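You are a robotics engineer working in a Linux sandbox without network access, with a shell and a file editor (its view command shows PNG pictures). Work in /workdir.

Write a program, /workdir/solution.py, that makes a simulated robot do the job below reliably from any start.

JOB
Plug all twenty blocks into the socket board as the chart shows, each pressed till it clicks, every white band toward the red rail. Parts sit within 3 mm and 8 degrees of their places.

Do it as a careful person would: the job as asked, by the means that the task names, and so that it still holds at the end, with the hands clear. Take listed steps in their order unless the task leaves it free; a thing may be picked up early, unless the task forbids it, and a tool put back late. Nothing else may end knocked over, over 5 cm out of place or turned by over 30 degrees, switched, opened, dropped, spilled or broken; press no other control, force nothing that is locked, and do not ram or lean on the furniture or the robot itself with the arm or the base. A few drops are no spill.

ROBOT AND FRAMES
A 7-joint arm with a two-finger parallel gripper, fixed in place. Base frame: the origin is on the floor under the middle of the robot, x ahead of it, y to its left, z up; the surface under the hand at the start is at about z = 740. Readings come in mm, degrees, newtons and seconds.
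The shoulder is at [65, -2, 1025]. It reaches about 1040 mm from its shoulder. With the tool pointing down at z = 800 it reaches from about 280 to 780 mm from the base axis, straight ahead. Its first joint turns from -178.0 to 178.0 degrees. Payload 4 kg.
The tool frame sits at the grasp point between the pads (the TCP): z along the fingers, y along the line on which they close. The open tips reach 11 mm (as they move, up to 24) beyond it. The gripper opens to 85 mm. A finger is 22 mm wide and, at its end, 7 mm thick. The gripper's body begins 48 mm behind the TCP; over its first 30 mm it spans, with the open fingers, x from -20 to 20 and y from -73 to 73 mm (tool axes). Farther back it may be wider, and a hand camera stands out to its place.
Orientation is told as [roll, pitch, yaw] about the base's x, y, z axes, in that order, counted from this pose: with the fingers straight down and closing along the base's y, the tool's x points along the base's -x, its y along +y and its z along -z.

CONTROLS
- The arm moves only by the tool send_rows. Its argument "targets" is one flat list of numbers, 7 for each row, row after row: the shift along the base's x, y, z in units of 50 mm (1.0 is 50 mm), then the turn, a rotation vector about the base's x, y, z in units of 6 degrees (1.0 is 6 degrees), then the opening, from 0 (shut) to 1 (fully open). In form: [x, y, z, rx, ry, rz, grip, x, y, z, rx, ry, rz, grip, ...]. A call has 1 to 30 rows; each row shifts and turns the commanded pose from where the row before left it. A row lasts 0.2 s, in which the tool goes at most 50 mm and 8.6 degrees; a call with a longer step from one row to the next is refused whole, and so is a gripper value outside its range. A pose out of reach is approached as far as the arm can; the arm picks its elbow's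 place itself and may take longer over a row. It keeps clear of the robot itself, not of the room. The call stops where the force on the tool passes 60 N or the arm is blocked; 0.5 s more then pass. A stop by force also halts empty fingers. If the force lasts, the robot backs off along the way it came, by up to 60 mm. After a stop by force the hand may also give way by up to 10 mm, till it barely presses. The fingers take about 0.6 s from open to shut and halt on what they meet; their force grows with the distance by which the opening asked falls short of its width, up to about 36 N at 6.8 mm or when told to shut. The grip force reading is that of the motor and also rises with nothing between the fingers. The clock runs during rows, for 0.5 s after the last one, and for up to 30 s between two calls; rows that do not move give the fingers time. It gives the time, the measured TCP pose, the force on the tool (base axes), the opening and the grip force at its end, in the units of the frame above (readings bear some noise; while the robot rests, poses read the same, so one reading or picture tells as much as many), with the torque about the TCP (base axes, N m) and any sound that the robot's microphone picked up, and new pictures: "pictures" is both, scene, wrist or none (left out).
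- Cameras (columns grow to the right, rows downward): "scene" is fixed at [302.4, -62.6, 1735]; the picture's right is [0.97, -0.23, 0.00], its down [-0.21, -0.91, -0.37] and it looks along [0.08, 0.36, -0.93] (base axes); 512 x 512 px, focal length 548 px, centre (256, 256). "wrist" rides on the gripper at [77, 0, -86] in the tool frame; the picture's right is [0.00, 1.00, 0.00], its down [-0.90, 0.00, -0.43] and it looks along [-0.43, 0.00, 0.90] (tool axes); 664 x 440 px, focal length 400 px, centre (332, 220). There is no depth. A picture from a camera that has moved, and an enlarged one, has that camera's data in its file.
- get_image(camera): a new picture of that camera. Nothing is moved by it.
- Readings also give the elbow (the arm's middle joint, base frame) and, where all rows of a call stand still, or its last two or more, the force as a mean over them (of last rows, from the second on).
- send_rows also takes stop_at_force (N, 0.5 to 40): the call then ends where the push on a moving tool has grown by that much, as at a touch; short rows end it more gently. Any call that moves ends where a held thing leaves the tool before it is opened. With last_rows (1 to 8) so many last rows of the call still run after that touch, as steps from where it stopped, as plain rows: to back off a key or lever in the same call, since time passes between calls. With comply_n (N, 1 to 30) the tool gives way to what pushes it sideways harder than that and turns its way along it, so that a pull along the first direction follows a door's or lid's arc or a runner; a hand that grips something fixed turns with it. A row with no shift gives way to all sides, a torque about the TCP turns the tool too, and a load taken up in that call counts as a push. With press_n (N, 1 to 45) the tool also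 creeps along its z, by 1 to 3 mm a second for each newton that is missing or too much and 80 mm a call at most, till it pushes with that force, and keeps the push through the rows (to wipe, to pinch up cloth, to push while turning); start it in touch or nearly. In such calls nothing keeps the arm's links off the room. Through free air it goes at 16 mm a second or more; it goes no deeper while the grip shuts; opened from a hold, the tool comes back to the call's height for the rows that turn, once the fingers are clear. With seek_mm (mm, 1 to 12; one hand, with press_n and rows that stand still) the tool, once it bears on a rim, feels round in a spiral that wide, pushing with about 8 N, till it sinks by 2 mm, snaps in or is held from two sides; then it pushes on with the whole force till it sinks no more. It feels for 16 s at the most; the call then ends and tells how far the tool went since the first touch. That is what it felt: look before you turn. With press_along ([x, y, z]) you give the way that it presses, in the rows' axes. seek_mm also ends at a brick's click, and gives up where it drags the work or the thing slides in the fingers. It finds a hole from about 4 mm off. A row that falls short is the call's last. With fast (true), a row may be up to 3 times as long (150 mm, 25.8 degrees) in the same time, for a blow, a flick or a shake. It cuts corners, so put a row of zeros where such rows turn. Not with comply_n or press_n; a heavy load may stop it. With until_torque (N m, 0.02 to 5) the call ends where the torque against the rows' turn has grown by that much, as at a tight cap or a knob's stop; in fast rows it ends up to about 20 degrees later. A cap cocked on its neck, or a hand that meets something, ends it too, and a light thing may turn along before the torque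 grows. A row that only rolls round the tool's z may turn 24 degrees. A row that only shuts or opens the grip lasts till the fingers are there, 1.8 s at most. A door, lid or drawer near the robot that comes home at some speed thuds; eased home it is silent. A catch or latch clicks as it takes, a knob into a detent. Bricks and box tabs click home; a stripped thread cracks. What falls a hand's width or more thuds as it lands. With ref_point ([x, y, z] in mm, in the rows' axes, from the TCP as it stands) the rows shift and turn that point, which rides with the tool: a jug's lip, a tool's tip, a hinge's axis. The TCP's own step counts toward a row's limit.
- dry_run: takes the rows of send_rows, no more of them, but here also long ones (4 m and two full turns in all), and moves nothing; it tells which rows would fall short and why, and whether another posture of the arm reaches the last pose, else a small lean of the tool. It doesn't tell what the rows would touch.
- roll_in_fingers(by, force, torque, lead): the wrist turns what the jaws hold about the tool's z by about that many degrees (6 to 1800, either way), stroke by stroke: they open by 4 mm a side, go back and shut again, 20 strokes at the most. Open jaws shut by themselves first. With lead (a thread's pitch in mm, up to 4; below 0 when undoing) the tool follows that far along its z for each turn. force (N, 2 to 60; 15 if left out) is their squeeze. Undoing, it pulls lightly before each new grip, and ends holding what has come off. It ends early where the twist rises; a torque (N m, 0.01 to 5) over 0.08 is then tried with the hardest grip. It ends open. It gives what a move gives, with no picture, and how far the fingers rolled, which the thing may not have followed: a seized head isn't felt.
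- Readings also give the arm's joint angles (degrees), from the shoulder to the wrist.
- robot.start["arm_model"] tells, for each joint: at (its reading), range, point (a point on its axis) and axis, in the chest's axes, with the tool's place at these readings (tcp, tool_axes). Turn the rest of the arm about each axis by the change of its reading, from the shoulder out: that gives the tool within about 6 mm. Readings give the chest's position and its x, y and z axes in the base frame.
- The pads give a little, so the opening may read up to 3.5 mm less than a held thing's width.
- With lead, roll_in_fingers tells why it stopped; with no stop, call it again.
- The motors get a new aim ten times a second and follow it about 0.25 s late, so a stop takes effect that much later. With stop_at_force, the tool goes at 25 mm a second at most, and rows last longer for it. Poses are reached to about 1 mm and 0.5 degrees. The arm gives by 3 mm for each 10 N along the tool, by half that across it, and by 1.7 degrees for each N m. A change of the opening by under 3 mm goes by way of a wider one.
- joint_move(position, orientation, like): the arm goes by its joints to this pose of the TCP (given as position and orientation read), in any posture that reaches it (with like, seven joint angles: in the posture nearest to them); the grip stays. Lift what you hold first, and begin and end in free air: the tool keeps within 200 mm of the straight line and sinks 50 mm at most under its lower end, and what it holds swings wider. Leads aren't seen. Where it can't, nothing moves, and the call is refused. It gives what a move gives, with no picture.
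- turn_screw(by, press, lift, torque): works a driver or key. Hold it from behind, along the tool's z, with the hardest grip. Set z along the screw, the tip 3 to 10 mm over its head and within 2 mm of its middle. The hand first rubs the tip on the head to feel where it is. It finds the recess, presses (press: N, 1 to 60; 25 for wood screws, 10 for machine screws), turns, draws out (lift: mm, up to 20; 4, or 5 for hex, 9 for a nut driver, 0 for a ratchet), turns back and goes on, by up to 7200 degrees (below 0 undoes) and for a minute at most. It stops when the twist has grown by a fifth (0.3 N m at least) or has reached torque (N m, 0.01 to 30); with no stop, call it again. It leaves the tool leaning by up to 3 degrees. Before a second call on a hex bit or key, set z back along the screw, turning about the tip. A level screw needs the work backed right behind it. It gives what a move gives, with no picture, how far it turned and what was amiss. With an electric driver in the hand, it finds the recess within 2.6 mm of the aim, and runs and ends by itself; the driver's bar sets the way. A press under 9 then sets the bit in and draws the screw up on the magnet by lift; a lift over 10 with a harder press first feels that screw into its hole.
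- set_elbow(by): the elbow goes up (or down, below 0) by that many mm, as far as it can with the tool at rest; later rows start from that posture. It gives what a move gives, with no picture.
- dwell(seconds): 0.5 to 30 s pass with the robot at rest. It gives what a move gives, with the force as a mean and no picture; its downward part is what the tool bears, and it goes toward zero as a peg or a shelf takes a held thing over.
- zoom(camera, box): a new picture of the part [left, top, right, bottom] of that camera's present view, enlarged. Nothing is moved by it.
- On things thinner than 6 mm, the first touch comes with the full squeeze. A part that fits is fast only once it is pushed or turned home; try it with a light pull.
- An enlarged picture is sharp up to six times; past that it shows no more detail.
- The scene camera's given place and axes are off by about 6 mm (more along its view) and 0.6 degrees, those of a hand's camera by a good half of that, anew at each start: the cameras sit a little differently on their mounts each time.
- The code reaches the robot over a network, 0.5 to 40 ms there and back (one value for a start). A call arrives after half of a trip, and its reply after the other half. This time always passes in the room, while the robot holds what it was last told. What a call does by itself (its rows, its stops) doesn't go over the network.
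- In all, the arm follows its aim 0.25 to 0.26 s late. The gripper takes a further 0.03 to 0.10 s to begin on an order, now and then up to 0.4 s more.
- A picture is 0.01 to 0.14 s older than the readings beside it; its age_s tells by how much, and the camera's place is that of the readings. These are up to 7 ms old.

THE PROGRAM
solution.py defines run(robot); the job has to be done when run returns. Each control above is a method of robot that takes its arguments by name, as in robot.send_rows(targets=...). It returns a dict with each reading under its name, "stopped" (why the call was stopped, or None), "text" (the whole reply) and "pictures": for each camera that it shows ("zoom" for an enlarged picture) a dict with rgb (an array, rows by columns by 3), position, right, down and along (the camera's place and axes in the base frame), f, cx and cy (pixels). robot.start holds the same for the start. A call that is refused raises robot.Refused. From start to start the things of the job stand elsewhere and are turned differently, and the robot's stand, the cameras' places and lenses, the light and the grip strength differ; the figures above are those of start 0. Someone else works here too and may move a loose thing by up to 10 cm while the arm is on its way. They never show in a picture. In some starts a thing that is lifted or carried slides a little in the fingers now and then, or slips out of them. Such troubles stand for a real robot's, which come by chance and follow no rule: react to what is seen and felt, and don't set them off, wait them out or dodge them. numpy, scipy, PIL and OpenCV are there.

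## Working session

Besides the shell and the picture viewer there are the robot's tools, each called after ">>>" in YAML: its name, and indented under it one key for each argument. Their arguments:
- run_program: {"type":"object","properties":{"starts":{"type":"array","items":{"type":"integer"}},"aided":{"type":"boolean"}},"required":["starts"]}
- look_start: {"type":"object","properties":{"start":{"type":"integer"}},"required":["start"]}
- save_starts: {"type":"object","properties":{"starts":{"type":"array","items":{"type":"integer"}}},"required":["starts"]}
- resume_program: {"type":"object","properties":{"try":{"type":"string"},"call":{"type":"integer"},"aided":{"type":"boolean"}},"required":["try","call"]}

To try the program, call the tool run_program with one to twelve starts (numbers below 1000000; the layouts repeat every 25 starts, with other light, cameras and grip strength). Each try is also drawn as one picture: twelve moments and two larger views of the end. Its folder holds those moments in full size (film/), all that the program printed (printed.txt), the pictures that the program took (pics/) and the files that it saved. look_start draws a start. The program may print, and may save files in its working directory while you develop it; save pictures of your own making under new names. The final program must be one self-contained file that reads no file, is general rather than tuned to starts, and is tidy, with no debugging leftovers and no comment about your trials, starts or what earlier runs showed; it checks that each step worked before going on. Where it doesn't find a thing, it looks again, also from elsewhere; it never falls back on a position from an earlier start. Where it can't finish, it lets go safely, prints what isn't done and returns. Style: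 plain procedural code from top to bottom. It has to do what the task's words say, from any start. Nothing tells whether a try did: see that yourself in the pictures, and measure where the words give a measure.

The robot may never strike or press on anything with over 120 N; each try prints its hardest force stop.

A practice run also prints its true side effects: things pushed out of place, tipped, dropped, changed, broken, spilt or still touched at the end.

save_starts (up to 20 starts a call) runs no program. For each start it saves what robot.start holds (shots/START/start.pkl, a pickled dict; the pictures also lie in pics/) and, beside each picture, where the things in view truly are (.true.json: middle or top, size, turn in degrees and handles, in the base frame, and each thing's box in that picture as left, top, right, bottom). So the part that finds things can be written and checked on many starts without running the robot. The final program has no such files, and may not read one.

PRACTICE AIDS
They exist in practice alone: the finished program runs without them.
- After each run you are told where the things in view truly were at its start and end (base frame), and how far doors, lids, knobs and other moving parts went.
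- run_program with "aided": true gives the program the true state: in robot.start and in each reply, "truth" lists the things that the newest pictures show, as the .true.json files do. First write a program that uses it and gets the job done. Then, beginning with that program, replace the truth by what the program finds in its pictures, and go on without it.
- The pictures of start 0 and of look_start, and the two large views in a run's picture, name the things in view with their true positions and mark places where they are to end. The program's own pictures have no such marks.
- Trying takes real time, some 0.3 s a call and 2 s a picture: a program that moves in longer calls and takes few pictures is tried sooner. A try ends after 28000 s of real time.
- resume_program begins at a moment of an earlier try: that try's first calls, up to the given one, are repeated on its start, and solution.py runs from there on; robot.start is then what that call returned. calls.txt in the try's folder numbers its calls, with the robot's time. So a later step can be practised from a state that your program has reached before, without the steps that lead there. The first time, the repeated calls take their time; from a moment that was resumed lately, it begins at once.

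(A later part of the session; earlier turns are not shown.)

```bash
cd /workdir; cat src/p2_bench.py src/p3_edges.py
```

```text
# ---------------------------------------------------------------- the board and the camera's mount

BOARD_TOP = 20.0
CELLS = grid(np.arange(-2, 3) * 42.0, np.arange(1.5, -2, -1) * 50.0, [BOARD_TOP])
SOCKETS = (CELLS[:, None] + [(0, 9.5, 0), (0, -9.5, 0)]).reshape(-1, 3)


def rough_board(view, height):
    """The best match (score, pose) for a green board with a red and a blue rail."""
    step = 7.0
    xs, ys = np.arange(0, 950, step), np.arange(-900, 900, step)
    red, green, blue = np.moveaxis(np.log(view["rgb"] + np.float32(8)), 2, 0)
    shares = np.clip([(red - np.maximum(green, blue) - 0.25) / 0.4,
                      (blue - np.maximum(red + 0.2, green) - 0.1) / 0.25,
                      np.min([(green - red - 0.05) / 0.15, (0.9 - green + red) / 0.2, (green - blue + 0.1) / 0.1], 0)], 0, 1)
    blur = 0.45 * step * view["f"] / (view["camera"][2, 3] - height)
    maps = [top_view(view, cv2.GaussianBlur(share, (0, 0), blur), xs, ys, height) for share in shares]
    size = (len(ys), len(xs))
    spectra = [np.fft.rfft2(image) for image in maps]
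    across, along = np.meshgrid(np.fft.fftfreq(size[1], 1 / size[1]) * step, np.fft.fftfreq(size[0], 1 / size[0]) * step)
    best = (0.0, None)
    for yaw in range(-180, 180, 5):
        x, y = np.moveaxis(np.dstack([across, along]) @ turn_about(2, yaw)[:2, :2], 2, 0)
        parts = (np.abs(x) < 100) & np.array([np.abs(y - 104) < 6, np.abs(y + 104) < 6, np.abs(y) < 96])
        fills = [np.fft.irfft2(spectrum * np.conj(np.fft.rfft2(part / part.sum())), size)
                 for spectrum, part in zip(spectra, parts)]
        score = np.cbrt(np.prod(np.maximum(fills, 0), 0)) * np.clip(1.3 - 2 * np.abs(fills[0] - fills[1]), 0.3, 1)
        row, column = np.unravel_index(score.argmax(), size)
        if score[row, column] > best[0]:
            best = (score[row, column], pose(turn_about(2, yaw), (xs[column], ys[row], height - BOARD_TOP)))
    return best


def ring_map(view, reach):
    """How much each place of the board's plane looks like a socket's ring, at 0.5 mm a pixel."""
    places = np.arange(-reach, reach + 0.1, 0.5)
    image = top_view(view, view["rgb"][..., 2].astype(np.float32), places, places, BOARD_TOP)
    radius = length(grid(np.arange(-10, 11), np.arange(-10, 11)) * 0.5).reshape(21, 21)
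    ring = np.clip(np.minimum(radius - 2.5, 4.4 - radius) + 0.5, 0, 1).astype(np.float32)
    match = np.pad(cv2.matchTemplate(image, ring, cv2.TM_CCOEFF_NORMED), 10)
    return match * (cv2.blur(image ** 2, (21, 21)) - cv2.blur(image, (21, 21)) ** 2 > 60)


def centre_on_sockets(job, view):
    """Shift and turn the bench frame till the socket grid lies on the rings of a view."""
    reach = 170
    match = cv2.dilate(ring_map(view, reach), np.ones((7, 7), np.uint8))
    moves = grid(np.arange(-45, 46, 2), np.arange(-45, 46, 2), np.arange(-8, 8.1, 1))
    tries = pose(turn_about(2, moves[:, 2]), moves * (1, 1, 0))
    scores = sum(sample(match, (placed(tries, part)[..., :2] + reach) * 2).sum(1) for part in np.split(SOCKETS, 5))
    job["bench"] = job["bench"] @ tries[scores.argmax()]
    view["camera"] = inverse(tries[scores.argmax()]) @ view["camera"]
    return scores.max() / len(SOCKETS)


def socket_pixels(view, slack):
    """Which sockets a view shows, and at which pixels."""
    reach = 120
    match, half = ring_map(view, reach), int(2 * slack)
    found, points = [], []
    for index, socket in enumerate(SOCKETS):
        corner = np.round((socket[:2] + reach) * 2).astype(int) - half
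        window = match[corner[1]:corner[1] + 2 * half + 1, corner[0]:corner[0] + 2 * half + 1]
        row, column = np.unravel_index(window.argmax(), window.shape)
        if window[row, column] > 0.6 and 0 < min(row, column) and max(row, column) < 2 * half:
            lines = np.array([window[row, column - 1:column + 2], window[row - 1:row + 2, column]])
            peak = (lines[:, 0] - lines[:, 2]) / (2 * (lines[:, 0] - 2 * lines[:, 1] + lines[:, 2]) - 1e-9)
            found.append(index)
            points.append((*((corner + (column, row) + peak) / 2 - reach), BOARD_TOP))
    return found, project(view, np.reshape(points, (-1, 3)))


def calibrate(job, views, slack):
    """Fit the bench frame and the camera's mount to the sockets in the views; tell the error in pixels."""
    seen = [(view, *socket_pixels(view, slack)) for view in views]
    seen = [entry for entry in seen if len(entry[1]) >= 8]
    if not seen:
        return np.inf
    start = np.r_[job["mount_error"][:3, 3], turn_between(np.eye(4), job["mount_error"]), 0, 0, 0, 0]

    def frames(values):
        return pose(turn(values[3:6]), values[:3]), job["bench"] @ pose(turn_about(2, values[9]), values[6:9])

    def errors(values):
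        mount, bench = frames(values)
        misses = [project(dict(view, camera=inverse(bench) @ view["given"] @ mount), SOCKETS[found]) - pixels
                  for view, found, pixels in seen]
        return np.r_[np.concatenate(misses).ravel(), values[:3] / 12, values[3:6] / 1.2]

    fit = least_squares(errors, start, loss="soft_l1", f_scale=0.4)
    job["mount_error"], bench = frames(fit.x)
    change, job["bench"] = inverse(bench) @ job["bench"], bench
    job["tool"] = change @ job["tool"]
    for view in views:
        view["camera"], view["tool"] = inverse(bench) @ view["given"] @ job["mount_error"], change @ view["tool"]
    return np.median(np.abs(fit.fun))


def bearing_of(job, place):
    """The direction in which a place lies, seen from the robot."""
    x, y = np.asarray(place[:2]) - inverse(job["bench"])[:2, 3]
    return np.degrees(np.arctan2(y, x))


def camera_over(job, x, y, height, yaw=0.0, pitch=CAMERA_PITCH):
    """The tool pose that holds the camera at a place, at the hand's far side; at full pitch it looks straight down."""
    axes = turn_about(2, bearing_of(job, (x, y)) + 180 + yaw) @ TOOL_DOWN @ turn_about(1, pitch)
    return pose(axes, np.array([x, y, height]) - axes @ CAMERA_PLACE)


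def picture_from(job, tools):
    """A view from the first of the tool poses that can be reached."""
    for tool in tools:
        if travel(job, tool):
            return send(job, [np.zeros(6)], pictures="wrist")
    return None


def find_board(job):
    """Find the board, look at it from several sides, and return those views once the fit is good."""
    robot, table = job["robot"], 740.0
    for bearing in (None, 0, 70, -35, 35):
        job["bench"], job["mount_error"], job["tall"] = pose(origin=(0, 0, table)), np.eye(4), {}
        job["home"] = camera_over(job, 470, 0, 420)
        wrist = look(job)
        if bearing is not None:
            wrist = picture_from(job, [pose(turn_about(2, bearing)) @ job["home"]]) or wrist
        scene = new_view(robot.get_image(camera="scene")["pictures"]["scene"])
        scene["camera"] = inverse(job["bench"]) @ scene["given"]
        score, board = max((rough_board(view, BOARD_TOP) for view in (scene, wrist)), key=lambda match: match[0])
        if score < 0.25:
            continue
        job["bench"], job["tool"] = job["bench"] @ board, inverse(board) @ job["tool"]
        job["home"] = camera_over(job, 0, 0, 370)
        job["tall"] = {"beyond": boxes([(-400, 900, 230, 700, 0, 280)])}
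        views = [picture_from(job, [job["home"]])]
        if views[0] is None:
            continue
        before = job["bench"]
        if centre_on_sockets(job, views[0]) < 0.45:
            continue
        job["tool"] = views[0]["tool"] = inverse(job["bench"]) @ before @ job["tool"]
        calibrate(job, views, 4)
        for x, y, height, yaw, pitch in ((-70, 10, 230, -70, 8), (-40, 0, 240, -70, 32),
                                         (40, 0, 240, 70, 32), (70, 10, 230, 70, 8)):
            view = picture_from(job, [camera_over(job, x, y, height + more, yaw, pitch) for more in (0, 50)])
            if view is not None:
                views.append(view)
                calibrate(job, views, 9)
        if len(views) >= 4 and calibrate(job, views, 3) < 0.5:
            return views
    return None


def new_job(robot):
    job = {"robot": robot, "arm": arm_measures(robot.start), "bench": np.eye(4), "mount_error": np.eye(4),
           "read_error": np.zeros(3), "heard": "", "opening": FULLY_OPEN, "load": [], "tall": {}}
    take_reading(job, robot.start)
    return job


# ---------------------------------------------------------------- a block's shape and its edges

BODY = np.array([9.0, 17.0, 8.0])
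PIN_TIPS = np.array([(0, 9.5, -23.0), (0, -9.5, -23.0)])
BAND_START = 12.0
BEVEL = 0.18


def body_edges():
    """Points on the body's edges, the edges' directions, and the corner signs of the faces beside them."""
    points, directions, signs = [], [], []
    for axis, count in enumerate((4, 8, 4)):
        for first, second, part in grid((-1, 1), (-1, 1), (np.arange(count) + 0.5) / count * 2 - 1):
            points.append(np.insert([first, second], axis, 0.9 * part) * (BODY - BEVEL))
            directions.append(np.eye(3)[axis])
            signs.append(np.insert([first, second], axis, 0))
    return np.array(points), np.array(directions), np.array(signs)


EDGE_POINTS, EDGE_DIRECTIONS, EDGE_SIGNS = body_edges()


def hidden(points, eye, solids):
    """Which points (n, 3) lie behind one of the boxes, seen from an eye (or from one for each)."""
    to_box = inverse(solids[0])
    start = placed(to_box, points)
    way = placed(to_box, eye.reshape(-1, 3)) - start
    way = np.where(np.abs(way) < 1e-6, 1e-6, way)
    low, high = (-solids[1][:, None] - start) / way, (solids[1][:, None] - start) / way
    enter, leave = np.minimum(low, high).max(2), np.maximum(low, high).min(2)
    return ((np.maximum(enter, 1.0 / length(way)) < leave) & (enter < 1)).any(0)


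def edge_matches(view, block, covers, reach):
    """Where a view shows a block's edges: points of the block, edge normals, pixels and strengths."""
    eye = view["camera"][:3, 3]
    local_eye = placed(inverse(block), eye[None])[0]
    facing = np.where(EDGE_SIGNS == 0, -1, (EDGE_SIGNS * local_eye - BODY) / length(local_eye))
    points = placed(block, EDGE_POINTS)
    pixels = project(view, points)
    along = project(view, placed(block, EDGE_POINTS + EDGE_DIRECTIONS)) - pixels
    scale = view["f"] / length(local_eye)
    keep = ((facing.max(1) > 0.05) & (length(along) > 0.3 * scale) & (sample(view["clear"], pixels) > 250)
            & ~hidden(points, eye, covers))
    if not keep.any():
        return np.zeros((0, 3)), np.zeros((0, 2)), np.zeros((0, 2)), np.zeros(0)
    pixels, along = pixels[keep], along[keep]
    normals = unit(along)[:, ::-1] * (1, -1)
    step = max(0.5, 0.15 * scale)
    offsets = np.arange(-int(reach * scale / step) - 3, int(reach * scale / step) + 4) * step
    places = (pixels[:, None, None] + offsets[:, None, None] * normals[:, None, None]
              + np.linspace(-1.5, 1.5, 5)[:, None] * along[:, None, None])
    profile = sample(view["rgb"], places).mean(2)
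    profile /= profile.mean(1, keepdims=True) + 20
    rise = profile[:, 3:] + profile[:, 2:-1] - profile[:, 1:-2] - profile[:, :-3]
    slope = length(rise) + length(rise - rise.mean(2, keepdims=True))
    offsets = (offsets[1:-2] + offsets[2:-1]) / 2
    before, middle, after = slope[:, :-2], slope[:, 1:-1], slope[:, 2:]
    strength = middle ** 2 / (middle ** 2 + 0.12 ** 2) * (middle >= before) * (middle > after)
    best = (strength * np.exp(-(offsets[1:-1] / (reach * scale)) ** 2)).argmax(1)
    rows = np.arange(len(best))
    peak = (before - after)[rows, best] / (2 * (before - 2 * middle + after)[rows, best] - 1e-9)
    found = pixels + (offsets[1:-1][best] + np.clip(peak, -1, 1) * step)[:, None] * normals
    return EDGE_POINTS[keep], normals, found, strength[rows, best]


def nudged(block, changes):
    """A block's pose after shifts and turns (..., 6) along its own axes."""
    return block @ pose(turn(changes[..., 3:]), changes[..., :3])


def fit_edges(views, block, part, solids, reaches=(3.0, 2.0, 1.5, 1.0, 0.8), freedom=np.eye(6)):
    """Settle a block's pose on the edges in the views; also tell the share of its edges that show."""
    share = 0.0
    for reach in reaches:
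        covers = joined(solids, (block @ part[0], part[1]))
        probes = nudged(block, np.vstack([np.zeros(6), 0.1 * freedom]))
        slopes, misses, weights = [], [], []
        for view in views:
            points, normals, found, strength = edge_matches(view, block, covers, reach)
            scale = view["f"] / length(block[:3, 3] - view["camera"][:3, 3])
            off = np.sum((project(view, placed(probes, points)) - found) * normals, -1) / scale
            slopes.append((off[1:] - off[0]).T / 0.1)
            misses.append(off[0])
            weights.append(strength)
        slopes, misses, weights = np.concatenate(slopes), np.concatenate(misses), np.concatenate(weights)
        if len(misses) < 8:
            return block, 0.0
        change = np.zeros(len(freedom))
        damping = np.diag(np.square(freedom) @ (0.1, 0.1, 0.1, 0.005, 0.005, 0.005))
        for spread in (reach, reach / 2, reach / 3, reach / 3):
            trust = weights / (1 + ((misses + slopes @ change) / spread) ** 2) ** 2
            change = -np.linalg.solve(slopes.T * trust @ slopes + damping, slopes.T * trust @ misses)
        block = nudged(block, change @ freedom)
        share = np.mean(weights * np.exp(-((misses + slopes @ change) / 0.55) ** 2))
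    return block, share


def clear_of_fingers(view):
    """A mask of the part of a wrist view that the hand doesn't hide."""
    mask = np.zeros(view["rgb"].shape[:2], np.uint8)
    mask[3:-3, 3:-3] = 255
    camera = dict(view, camera=inverse(view["tool"]) @ view["camera"])
    frames, halves = hand_boxes(view["opening"])
    for frame, half in zip(frames[:8], halves[:8]):
        corners = project(camera, placed(frame, grid(*[(-1, 1)] * 3) * (half + 0.5)))
        cv2.fillConvexPoly(mask, cv2.convexHull(np.round(corners).astype(np.int32)), 0)
    return mask
```

```bash
cd /workdir; cat src/p4_blocks.py
```

```text
# ---------------------------------------------------------------- colours

TABLE_COLOUR = np.array([150.0, 150.0, 135.0])
PAINTS = {"black": (43, 45, 48), "grey": (112, 120, 129), "white": (200, 206, 206), "pink": (194, 118, 152),
          "tan": (186, 166, 120), "teal": (30, 126, 135), "purple": (99, 62, 150), "brown": (105, 70, 50),
          "blue": (38, 79, 161), "red": (182, 44, 40), "green": (47, 131, 62), "yellow": (212, 180, 30),
          "orange": (201, 105, 34), "pale blue": (147, 188, 204), "sky": (90, 140, 185), "cream": (208, 205, 166),
          "rust": (147, 66, 39), "copper": (160, 100, 60), "steel": (160, 163, 163), "navy": (35, 45, 75)}
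# For each kind: how many, the body's paint, the paint and size (half x, half y, height) of its part, and if banded.
KINDS = {"toggle": (2, "black", "steel", (3, 3.5, 15), False),
         "push button": (2, "grey", "red", (5, 5, 7), False),
         "light sensor": (1, "pink", "rust", (3.5, 3.5, 3), False),
         "resistor": (2, "tan", "sky", (2.2, 6, 4), False),
         "link": (2, "white", "copper", (1.2, 10, 4), False),
         "dimmer": (1, "teal", "black", (5.5, 5.5, 13), False),
         "diode": (2, "purple", "black", (2.5, 4.5, 5), True),
         "power resistor": (2, "brown", "white", (4.5, 11, 9), False),
         "capacitor": (1, "blue", "navy", (5, 5, 17), True),
         "red lamp": (1, "red", "red", (4.5, 4.5, 11), True),
         "green lamp": (1, "green", "green", (4.5, 4.5, 11), True),
         "yellow lamp": (1, "yellow", "yellow", (4.5, 4.5, 11), True),
         "buzzer": (1, "orange", "black", (6.5, 6.5, 9), True),
         "bulb": (1, "pale blue", "cream", (5, 5, 17), False)}
COLOUR_BINS = (24, 52, 52)


def colour_bins(rgb):
    """The bin of each white-balanced colour, by lightness and two hue axes that are finest near grey."""
    red, green, blue = np.moveaxis(np.log(np.maximum(rgb, 0) + 12, dtype=np.float32), -1, 0)
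    places = [((red + green + blue) / 3 - 2.9) / 0.12, np.arcsinh((red - green) / 0.12) / 0.13 + 26,
              np.arcsinh(((red + green) / 2 - blue) / 0.12) / 0.13 + 26]
    return np.ravel_multi_index([place.astype(int) for place in places], COLOUR_BINS, mode="clip")


def colour_shares(bins):
    counts = np.bincount(bins.ravel(), minlength=np.prod(COLOUR_BINS)).astype(np.float32)
    return gaussian_filter(counts.reshape(COLOUR_BINS), 0.9, mode="nearest").ravel() / max(bins.size, 1)


def paint_shares(paint, gain):
    """The colours that a paint takes in light and shade, with gloss and with light off the table."""
    random, count = np.random.default_rng(0), 60000
    side = random.random((count, 1)) < 0.4
    shade = np.where(side, 0.58, 0.9) * np.exp(random.normal(0, 0.2, (count, 1)))
    tint = np.array([1.03, 1.0, 0.88]) ** (random.random((count, 1)) * np.where(side, 1.1, 0.15))
    gloss = np.exp(random.normal(-5.2, 1.6, (count, 1))) * shade ** 2
    light = ((np.array(PAINTS[paint]) / 255 * shade) ** 2.2 + gloss) ** (1 / 2.2) * tint * 255
    light = light * np.exp(random.normal(0, 0.01, (count, 3))) + random.normal(0, 1.0, (count, 3))
    return colour_shares(colour_bins(np.minimum(light, 255 * gain)))


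def redrawn(job, view, axes, target, step, size):
    """A view as a camera at its place but with other axes would show it, at so many mm a pixel at the target."""
    eye = view["camera"][:3, 3]
    local = (target - eye) @ axes
    focal = local[2] / step
    result = {"camera": pose(axes, eye), "f": focal, "centre": (size - 1) / 2 - local[:2] / step}
    pixels = project(view, eye + 1000 * rays(result, grid(np.arange(size), np.arange(size))[:, ::-1]))
    pixels = pixels.reshape(size, size, 2)
    result["rgb"] = sample(view["rgb"], pixels) * job["gain"].astype(np.float32)
    result["clear"] = sample(view["clear"], pixels) > 250
    result["ground"] = np.zeros((size, size), np.uint8)
    for number, solids in enumerate(job["fixed"].values(), 1):
        for frame, half in zip(*solids):
            corners = np.clip(project(result, placed(frame, grid(*[(-1, 1)] * 3) * half)), -9000, 9000)
            cv2.fillConvexPoly(result["ground"], cv2.convexHull(np.round(corners).astype(np.int32)), number)
    return result


def seen_from_above(job, view):
    eye, along = view["camera"][:3, 3], view["camera"][:3, 2]
    middle = eye + along * (eye[2] - 20) / max(-along[2], 0.5)
    return redrawn(job, view, np.diag([1.0, -1.0, -1.0]), np.r_[middle[:2], 20], 1.5, 380)


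def colours_at(views, points):
    """The colours that the views show at the points, all in one list."""
    pixels = [project(view, points) for view in views]
    return np.concatenate([sample(view["rgb"], at)[sample(view["clear"], at) > 250] for view, at in zip(views, pixels)])


def balance_colours(job, views):
    """Find the gains that give the table before and behind the board its known colour."""
    places = grid(np.arange(-120, 121, 5), np.r_[np.arange(-220, -125, 5), np.arange(125, 175, 5)], [0])
    job["gain"] = TABLE_COLOUR / np.median(colours_at(views, places), 0)
    job["paints"] = {paint: paint_shares(paint, job["gain"]) for paint in PAINTS}


def learn_grounds(job, views):
    """Learn what colours the table and each fixed thing have in this light."""
    tops = [seen_from_above(job, view) for view in views]
    bins = np.concatenate([colour_bins(top["rgb"][top["clear"]]) for top in tops])
    grounds = np.concatenate([top["ground"][top["clear"]] for top in tops])
    job["grounds"] = np.array([colour_shares(bins[grounds == number]) for number in range(len(job["fixed"]) + 1)])
    job["grounds"] = 0.97 * job["grounds"] + 0.03 * job["grounds"][0] + 0.1 / job["grounds"].shape[1]


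def paint_maps(job, view, paints):
    """For each paint, how much more a pixel of a redrawn view looks like it than like the ground: -1 to 1."""
    bins = colour_bins(view["rgb"])
    ground = job["grounds"][view["ground"], bins]
    return [np.clip(np.log(job["paints"][paint][bins] / ground + 1e-3) / 2, -1, 1) * view["clear"] for paint in paints]


# ---------------------------------------------------------------- finding blocks

def part_box(kind):
    x, y, height = KINDS[kind][3]
    return boxes([(-x, x, -y, y, BODY[2], BODY[2] + height)])


def face_points(solid, pitch):
    """Points all over a box, each with its outward normal times its area."""
    middle, half = solid[0][0, :3, 3], solid[1][0]
    counts = np.maximum(np.round(2 * half / pitch), 1)
    points, normals = [], []
    for axis, side in grid((0, 1, 2), (-1, 1)):
        spots = grid(*[[side] if other == axis else (np.arange(count) + 0.5) / count * 2 - 1
                       for other, count in enumerate(counts)])
        points.append(middle + spots * half)
        normals.append(np.tile(np.eye(3)[axis] * side * 4 * half.prod() / half[axis] / len(spots), (len(spots), 1)))
    return np.concatenate(points), np.concatenate(normals)


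@functools.cache
def block_model(kind):
    """Points on a block's faces and edges, and how much of each shows from each of 11 x 11 x 11 directions."""
    body, part = (np.eye(4)[None], BODY[None]), part_box(kind)
    (skin, normals), (extra, extra_normals) = face_points(body, 4.3), face_points(part, 4.3)
    layers = np.r_[(skin[:, 1] > BAND_START) * KINDS[kind][4], np.full(len(extra), 2)]
    skin, normals = np.vstack([skin, extra]), np.vstack([normals, 2 * extra_normals])
    pins = grid([0], PIN_TIPS[:, 1], (-11, -14, -17, -20))
    edges, axes = np.vstack([EDGE_POINTS, pins]), np.r_[EDGE_DIRECTIONS.argmax(1), np.full(len(pins), 2)]
    ways = unit(grid(*[np.linspace(-1, 1, 11)] * 3))
    facing = np.where(EDGE_SIGNS == 0, -1, EDGE_SIGNS * ways[:, None])
    shown = np.clip(facing.max(2) / 0.25, 0, 1) * np.where(np.sort(facing, 2)[..., 1] > 0.1, 0.5, 1)
    weights = np.hstack([np.maximum(ways @ normals.T, 0) / 800,
                         np.hstack([shown, np.full((len(ways), len(pins)), 1.5)]) * np.sqrt(1 - ways[:, axes] ** 2) / 32])
    points = np.vstack([skin, edges])
    cores = joined((body[0], body[1] - 0.5), part)
    weights[hidden(np.tile(points, (len(ways), 1)), np.repeat(ways * 300, len(points), 0), cores).reshape(weights.shape)] = 0
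    return {"points": np.c_[points, np.ones(len(points))].T.astype(np.float32), "layers": layers, "axes": axes,
            "weights": weights.astype(np.float32)}


def patch_round(job, view, kind, place):
    """A view's surroundings of a place as maps of a kind's paints and of the edges' directions."""
    along = unit(place - view["camera"][:3, 3])
    right = unit(np.cross(view["camera"][:3, 1], along))
    patch = redrawn(job, view, np.array([right, np.cross(along, right), along]).T, place, 1.0, 104)
    body, band, part = np.float32(paint_maps(job, patch, (KINDS[kind][1], "white", KINDS[kind][2])))
    patch["paints"] = np.vstack([body, band, cv2.dilate(np.maximum(part, -0.5), np.ones((3, 3), np.uint8))])
    image = cv2.GaussianBlur(np.log(patch["rgb"] + 20), (0, 0), 0.6)
    image = 2 * image - image.mean(2, keepdims=True)
    across, down = cv2.Sobel(image, -1, 1, 0) / 8, cv2.Sobel(image, -1, 0, 1) / 8
    doubled = np.dstack([(across ** 2 - down ** 2).sum(2), (2 * across * down).sum(2)])
    whole = cv2.erode(patch["clear"].astype(np.uint8), np.ones((5, 5), np.uint8))[..., None]
    patch["edges"] = doubled / (length(doubled)[..., None] + 0.07 ** 2) * whole
    return patch


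def match_scores(patches, kind, blocks, blur):
    """How well a block at each of the poses explains the patches' (paints, edges)."""
    model = block_model(kind)
    count = len(model["layers"])
    scores = np.zeros((2, len(blocks)))
    for patch in patches:
        local = (inverse(patch["camera"]) @ blocks)[:, :3].astype(np.float32)
        way = -unit(np.einsum("nij,ni->nj", local[:, :, :3], local[:, :, 3]))
        weights = model["weights"][np.round(way * 5 + 5).astype(int) @ (121, 11, 1)]
        x, y, z = np.moveaxis((local.reshape(-1, 4) @ model["points"]).reshape(len(blocks), 3, -1), 1, 0)
        scale, middle = np.float32(patch["f"]) / z, np.float32(patch["centre"][0])
        columns, rows = x * scale + middle, np.clip(y * scale + middle, 0, 103)
        paints = cv2.remap(cv2.GaussianBlur(patch["paints"], (0, 0), 0.7 * blur), columns[:, :count],
                           rows[:, :count] + np.float32(104 * model["layers"]), cv2.INTER_LINEAR)
        edges = cv2.remap(cv2.GaussianBlur(patch["edges"], (0, 0), blur) * np.float32(np.hypot(1, 0.8 * blur)),
                          columns[:, count:], rows[:, count:], cv2.INTER_LINEAR)
        angle = 2 * np.arctan2(local[:, 1, :3], local[:, 0, :3])
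        edges = edges[..., 0] * np.cos(angle)[:, model["axes"]] + edges[..., 1] * np.sin(angle)[:, model["axes"]]
        scores += np.einsum("nk,nk->n", weights[:, :count], paints), -np.einsum("nk,nk->n", weights[:, count:], edges)
    return scores / len(patches)


def likely_places(job, views, kinds, corner, far_corner):
    """For each kind, the places (score, x, y, z) within a box where several views show a blob of its paints."""
    spans = [np.arange(low, high + 1, 5.0) for low, high in zip(corner, far_corner)] + [np.arange(9, 35, 5.0)]
    places = grid(*spans)
    votes, counts = np.zeros((len(kinds), len(places)), np.float32), np.zeros(len(places))
    for view in views:
        inside = np.nonzero(sample(view["clear"], project(view, places)) > 250)[0]
        top = seen_from_above(job, view)
        pixels = project(top, places[inside])
        inside, pixels = inside[(np.abs(pixels - 190) < 185).all(1)], pixels[(np.abs(pixels - 190) < 185).all(1)]
        if not len(inside):
            continue
        counts[inside] += 1
        for row, kind in enumerate(kinds):
            body, part = (np.maximum(image, 0).astype(np.float32) for image in paint_maps(job, top, KINDS[kind][1:3]))
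            blob = 1.2 * cv2.blur(cv2.blur(body, (15, 15)), (11, 11)) - 1.7 * cv2.blur(body, (45, 45))
            spot = cv2.blur(part, (7, 7)) - 2 * cv2.blur(part, (25, 25))
            spot = cv2.blur(cv2.dilate(np.clip(spot, 0, 0.15), np.ones((17, 17), np.uint8)), (13, 13))
            votes[row, inside] += sample(blob + spot * (1 if KINDS[kind][2] in ("black", "steel", "white") else 1.5), pixels)
    free = point_gaps(places, joined(*job["tall"].values())).min(1) > 5
    votes = (votes / (counts + 1) * (counts >= 2) * free).reshape(len(kinds), *map(len, spans))
    peaks = (votes == maximum_filter(votes, (1, 7, 7, 11))) & (votes > 0.04)
    found = [np.c_[vote[peak], places[peak.ravel()]] for vote, peak in zip(votes, peaks)]
    return {kind: rows[np.argsort(-rows[:, 0])] for kind, rows in zip(kinds, found)}


def views_of(job, views, place, most=6):
    """The nearest views that show a place."""
    tall = joined(*job["tall"].values())
    around = place + grid((-10, 10), (-10, 10), [0])
    showing = [view for view in views if (sample(view["clear"], project(view, around)) > 250).sum() >= 3
               and not hidden(place[None], view["camera"][:3, 3], tall)[0]]
    return sorted(showing, key=lambda view: length(place - view["camera"][:3, 3]))[:most]


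def distinct(blocks, scores, most, apart):
    """The best poses that are turned against each other by more than an angle."""
    chosen, scores = [], scores.copy()
    while len(chosen) < most and scores.max() > -np.inf:
        chosen.append(blocks[scores.argmax()])
        scores[np.einsum("nij,ij->n", blocks[:, :3, :3], chosen[-1][:3, :3]) > 1 + 2 * np.cos(np.radians(apart))] = -np.inf
    return np.array(chosen)


def climb(patches, kind, blocks, sizes):
    """Improve each pose by random steps of shrinking size."""
    random = np.random.default_rng(0)
    for size in sizes:
        steps = random.normal(0, size, (len(blocks), 40, 6)) * (1, 1, 1, 3, 5, 3)
        steps[:, 0] = 0
        tries = blocks[:, None] @ pose(turn(steps[..., 3:].reshape(-1, 3)).reshape(-1, 40, 3, 3), steps[..., :3])
        scores = match_scores(patches, kind, tries.reshape(-1, 4, 4), max(size, 1.0)).sum(0).reshape(-1, 40)
        best = np.take_along_axis(steps, np.argsort(-scores, 1)[:, :5, None], 1)
        blocks = nudged(blocks, np.average(best, 1, (8, 5, 3, 2, 1)))
    return blocks, scores.max(1)


TURNS = grid(np.arange(0, 360, 18), (0, -25, 25, -55, 55, -85, 85), np.arange(0, 360, 22.5))
TURNS = TURNS[(np.abs(TURNS[:, 1]) < 30) | (TURNS[:, 0] % 36 == 0) & (TURNS[:, 2] % 45 == 0)]
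TURNS = turn_about(2, TURNS[:, 0]) @ turn_about(0, TURNS[:, 1]) @ turn_about(1, TURNS[:, 2])
TWINS = pose(np.concatenate([turn_about(1, np.arange(0, 360, 90)) @ turn_about(2, flip) for flip in (0, 180)]))


def block_boxes(kind, block=np.eye(4), margin=0.0):
    """A block's body, pins and part as boxes."""
    x, y, height = KINDS[kind][3]
    return boxes([np.c_[-BODY, BODY].ravel(), (-2, 2, 7.5, 11.5, -23, -8), (-2, 2, -11.5, -7.5, -23, -8),
                  (-x, x, -y, y, BODY[2], BODY[2] + height)], block, margin)


def oddness(job, kind, blocks):
    """A penalty for poses that float, sink into something or stand on their heads."""
    x, y, height = KINDS[kind][3]
    points = placed(blocks, np.vstack([EDGE_POINTS, grid([0], PIN_TIPS[:, 1], (-14, -18, -23)),
                                       grid((-0.7 * x, 0.7 * x), (-y, y), [BODY[2] + height])]))
    gaps = np.minimum(point_gaps(points, job["supports"]).min(2), points[..., 2]).min(1)
    return np.minimum(0.06 * np.maximum(np.abs(gaps) - 1.5, 0), 0.4) + 0.15 * (blocks[:, 2, 2] < -0.7)


def fit_block(job, views, kind, place, solids):
    """The block of a kind, near a place, that explains the views best, with its scores."""
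    views = views_of(job, views, place)
    if len(views) < 2:
        return None
    patches = [patch_round(job, view, kind, place) for view in views]
    blocks = pose(TURNS, place)
    blocks = distinct(blocks, match_scores(patches, kind, blocks, 4.0).sum(0), 10, 35)
    blocks = distinct(*climb(patches, kind, blocks, (4.0, 3.2, 2.5)), 4, 15)
    blocks, scores = climb(patches, kind, blocks, (2.2, 1.8, 1.4))
    twins = blocks[scores.argmax()] @ TWINS[1:8 if KINDS[kind][4] else 4]
    blocks, scores = climb(patches, kind, np.concatenate([blocks, twins]), (1.5, 1.2, 0.9))
    blocks = distinct(blocks, scores - oddness(job, kind, blocks), 3, 12)
    fits = [fit_edges(views, block, part_box(kind), solids, (2.5, 1.5, 1.0)) for block in blocks]
    blocks, shares = map(np.array, zip(*fits))
    paints, edges = match_scores(patches, kind, blocks, 1.0)
    scores = paints + edges + shares - oddness(job, kind, blocks)
    best = scores.argmax()
    return {"kind": kind, "pose": blocks[best], "paint": paints[best], "share": shares[best], "score": scores[best],
            "views": views}


def overlapping(block, others):
    return any(clearance(block["pose"], boxes(np.c_[3 - BODY, BODY - 3].ravel()),
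                         (other["pose"][None], BODY[None]))[0] < 0 for other in others)


def find_blocks(job, views, missing, known, corner, far_corner):
    """Blocks of the missing kinds (a list that may repeat them) that the views show within a box."""
    places = likely_places(job, views, sorted(set(missing)), corner, far_corner)
    fits, chosen = [], []
    for rank in range(12):
        for kind, rows in places.items():
            sure = [block for block in chosen if block["score"] > 1.6 and block["paint"] > 0.25]
            if rank >= len(rows) or sum(block["kind"] == kind for block in sure) >= missing.count(kind):
                continue
            if any(length(block["pose"][:3, 3] - rows[rank, 1:]) < 13 for block in sure + known):
                continue
            solids = joined(job["supports"], *[block_boxes(block["kind"], block["pose"]) for block in sure + known])
            fit = fit_block(job, views, kind, rows[rank, 1:], solids)
            if fit and fit["share"] > 0.42 and fit["paint"] > -0.05 and fit["score"] > 1.1:
                fits.append(fit)
            chosen = []
            for fit in sorted(fits, key=lambda fit: -fit["score"]):
                if (sum(block["kind"] == fit["kind"] for block in chosen) < missing.count(fit["kind"])
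                        and not overlapping(fit, chosen + known)):
                    chosen.append(fit)
    return chosen
```

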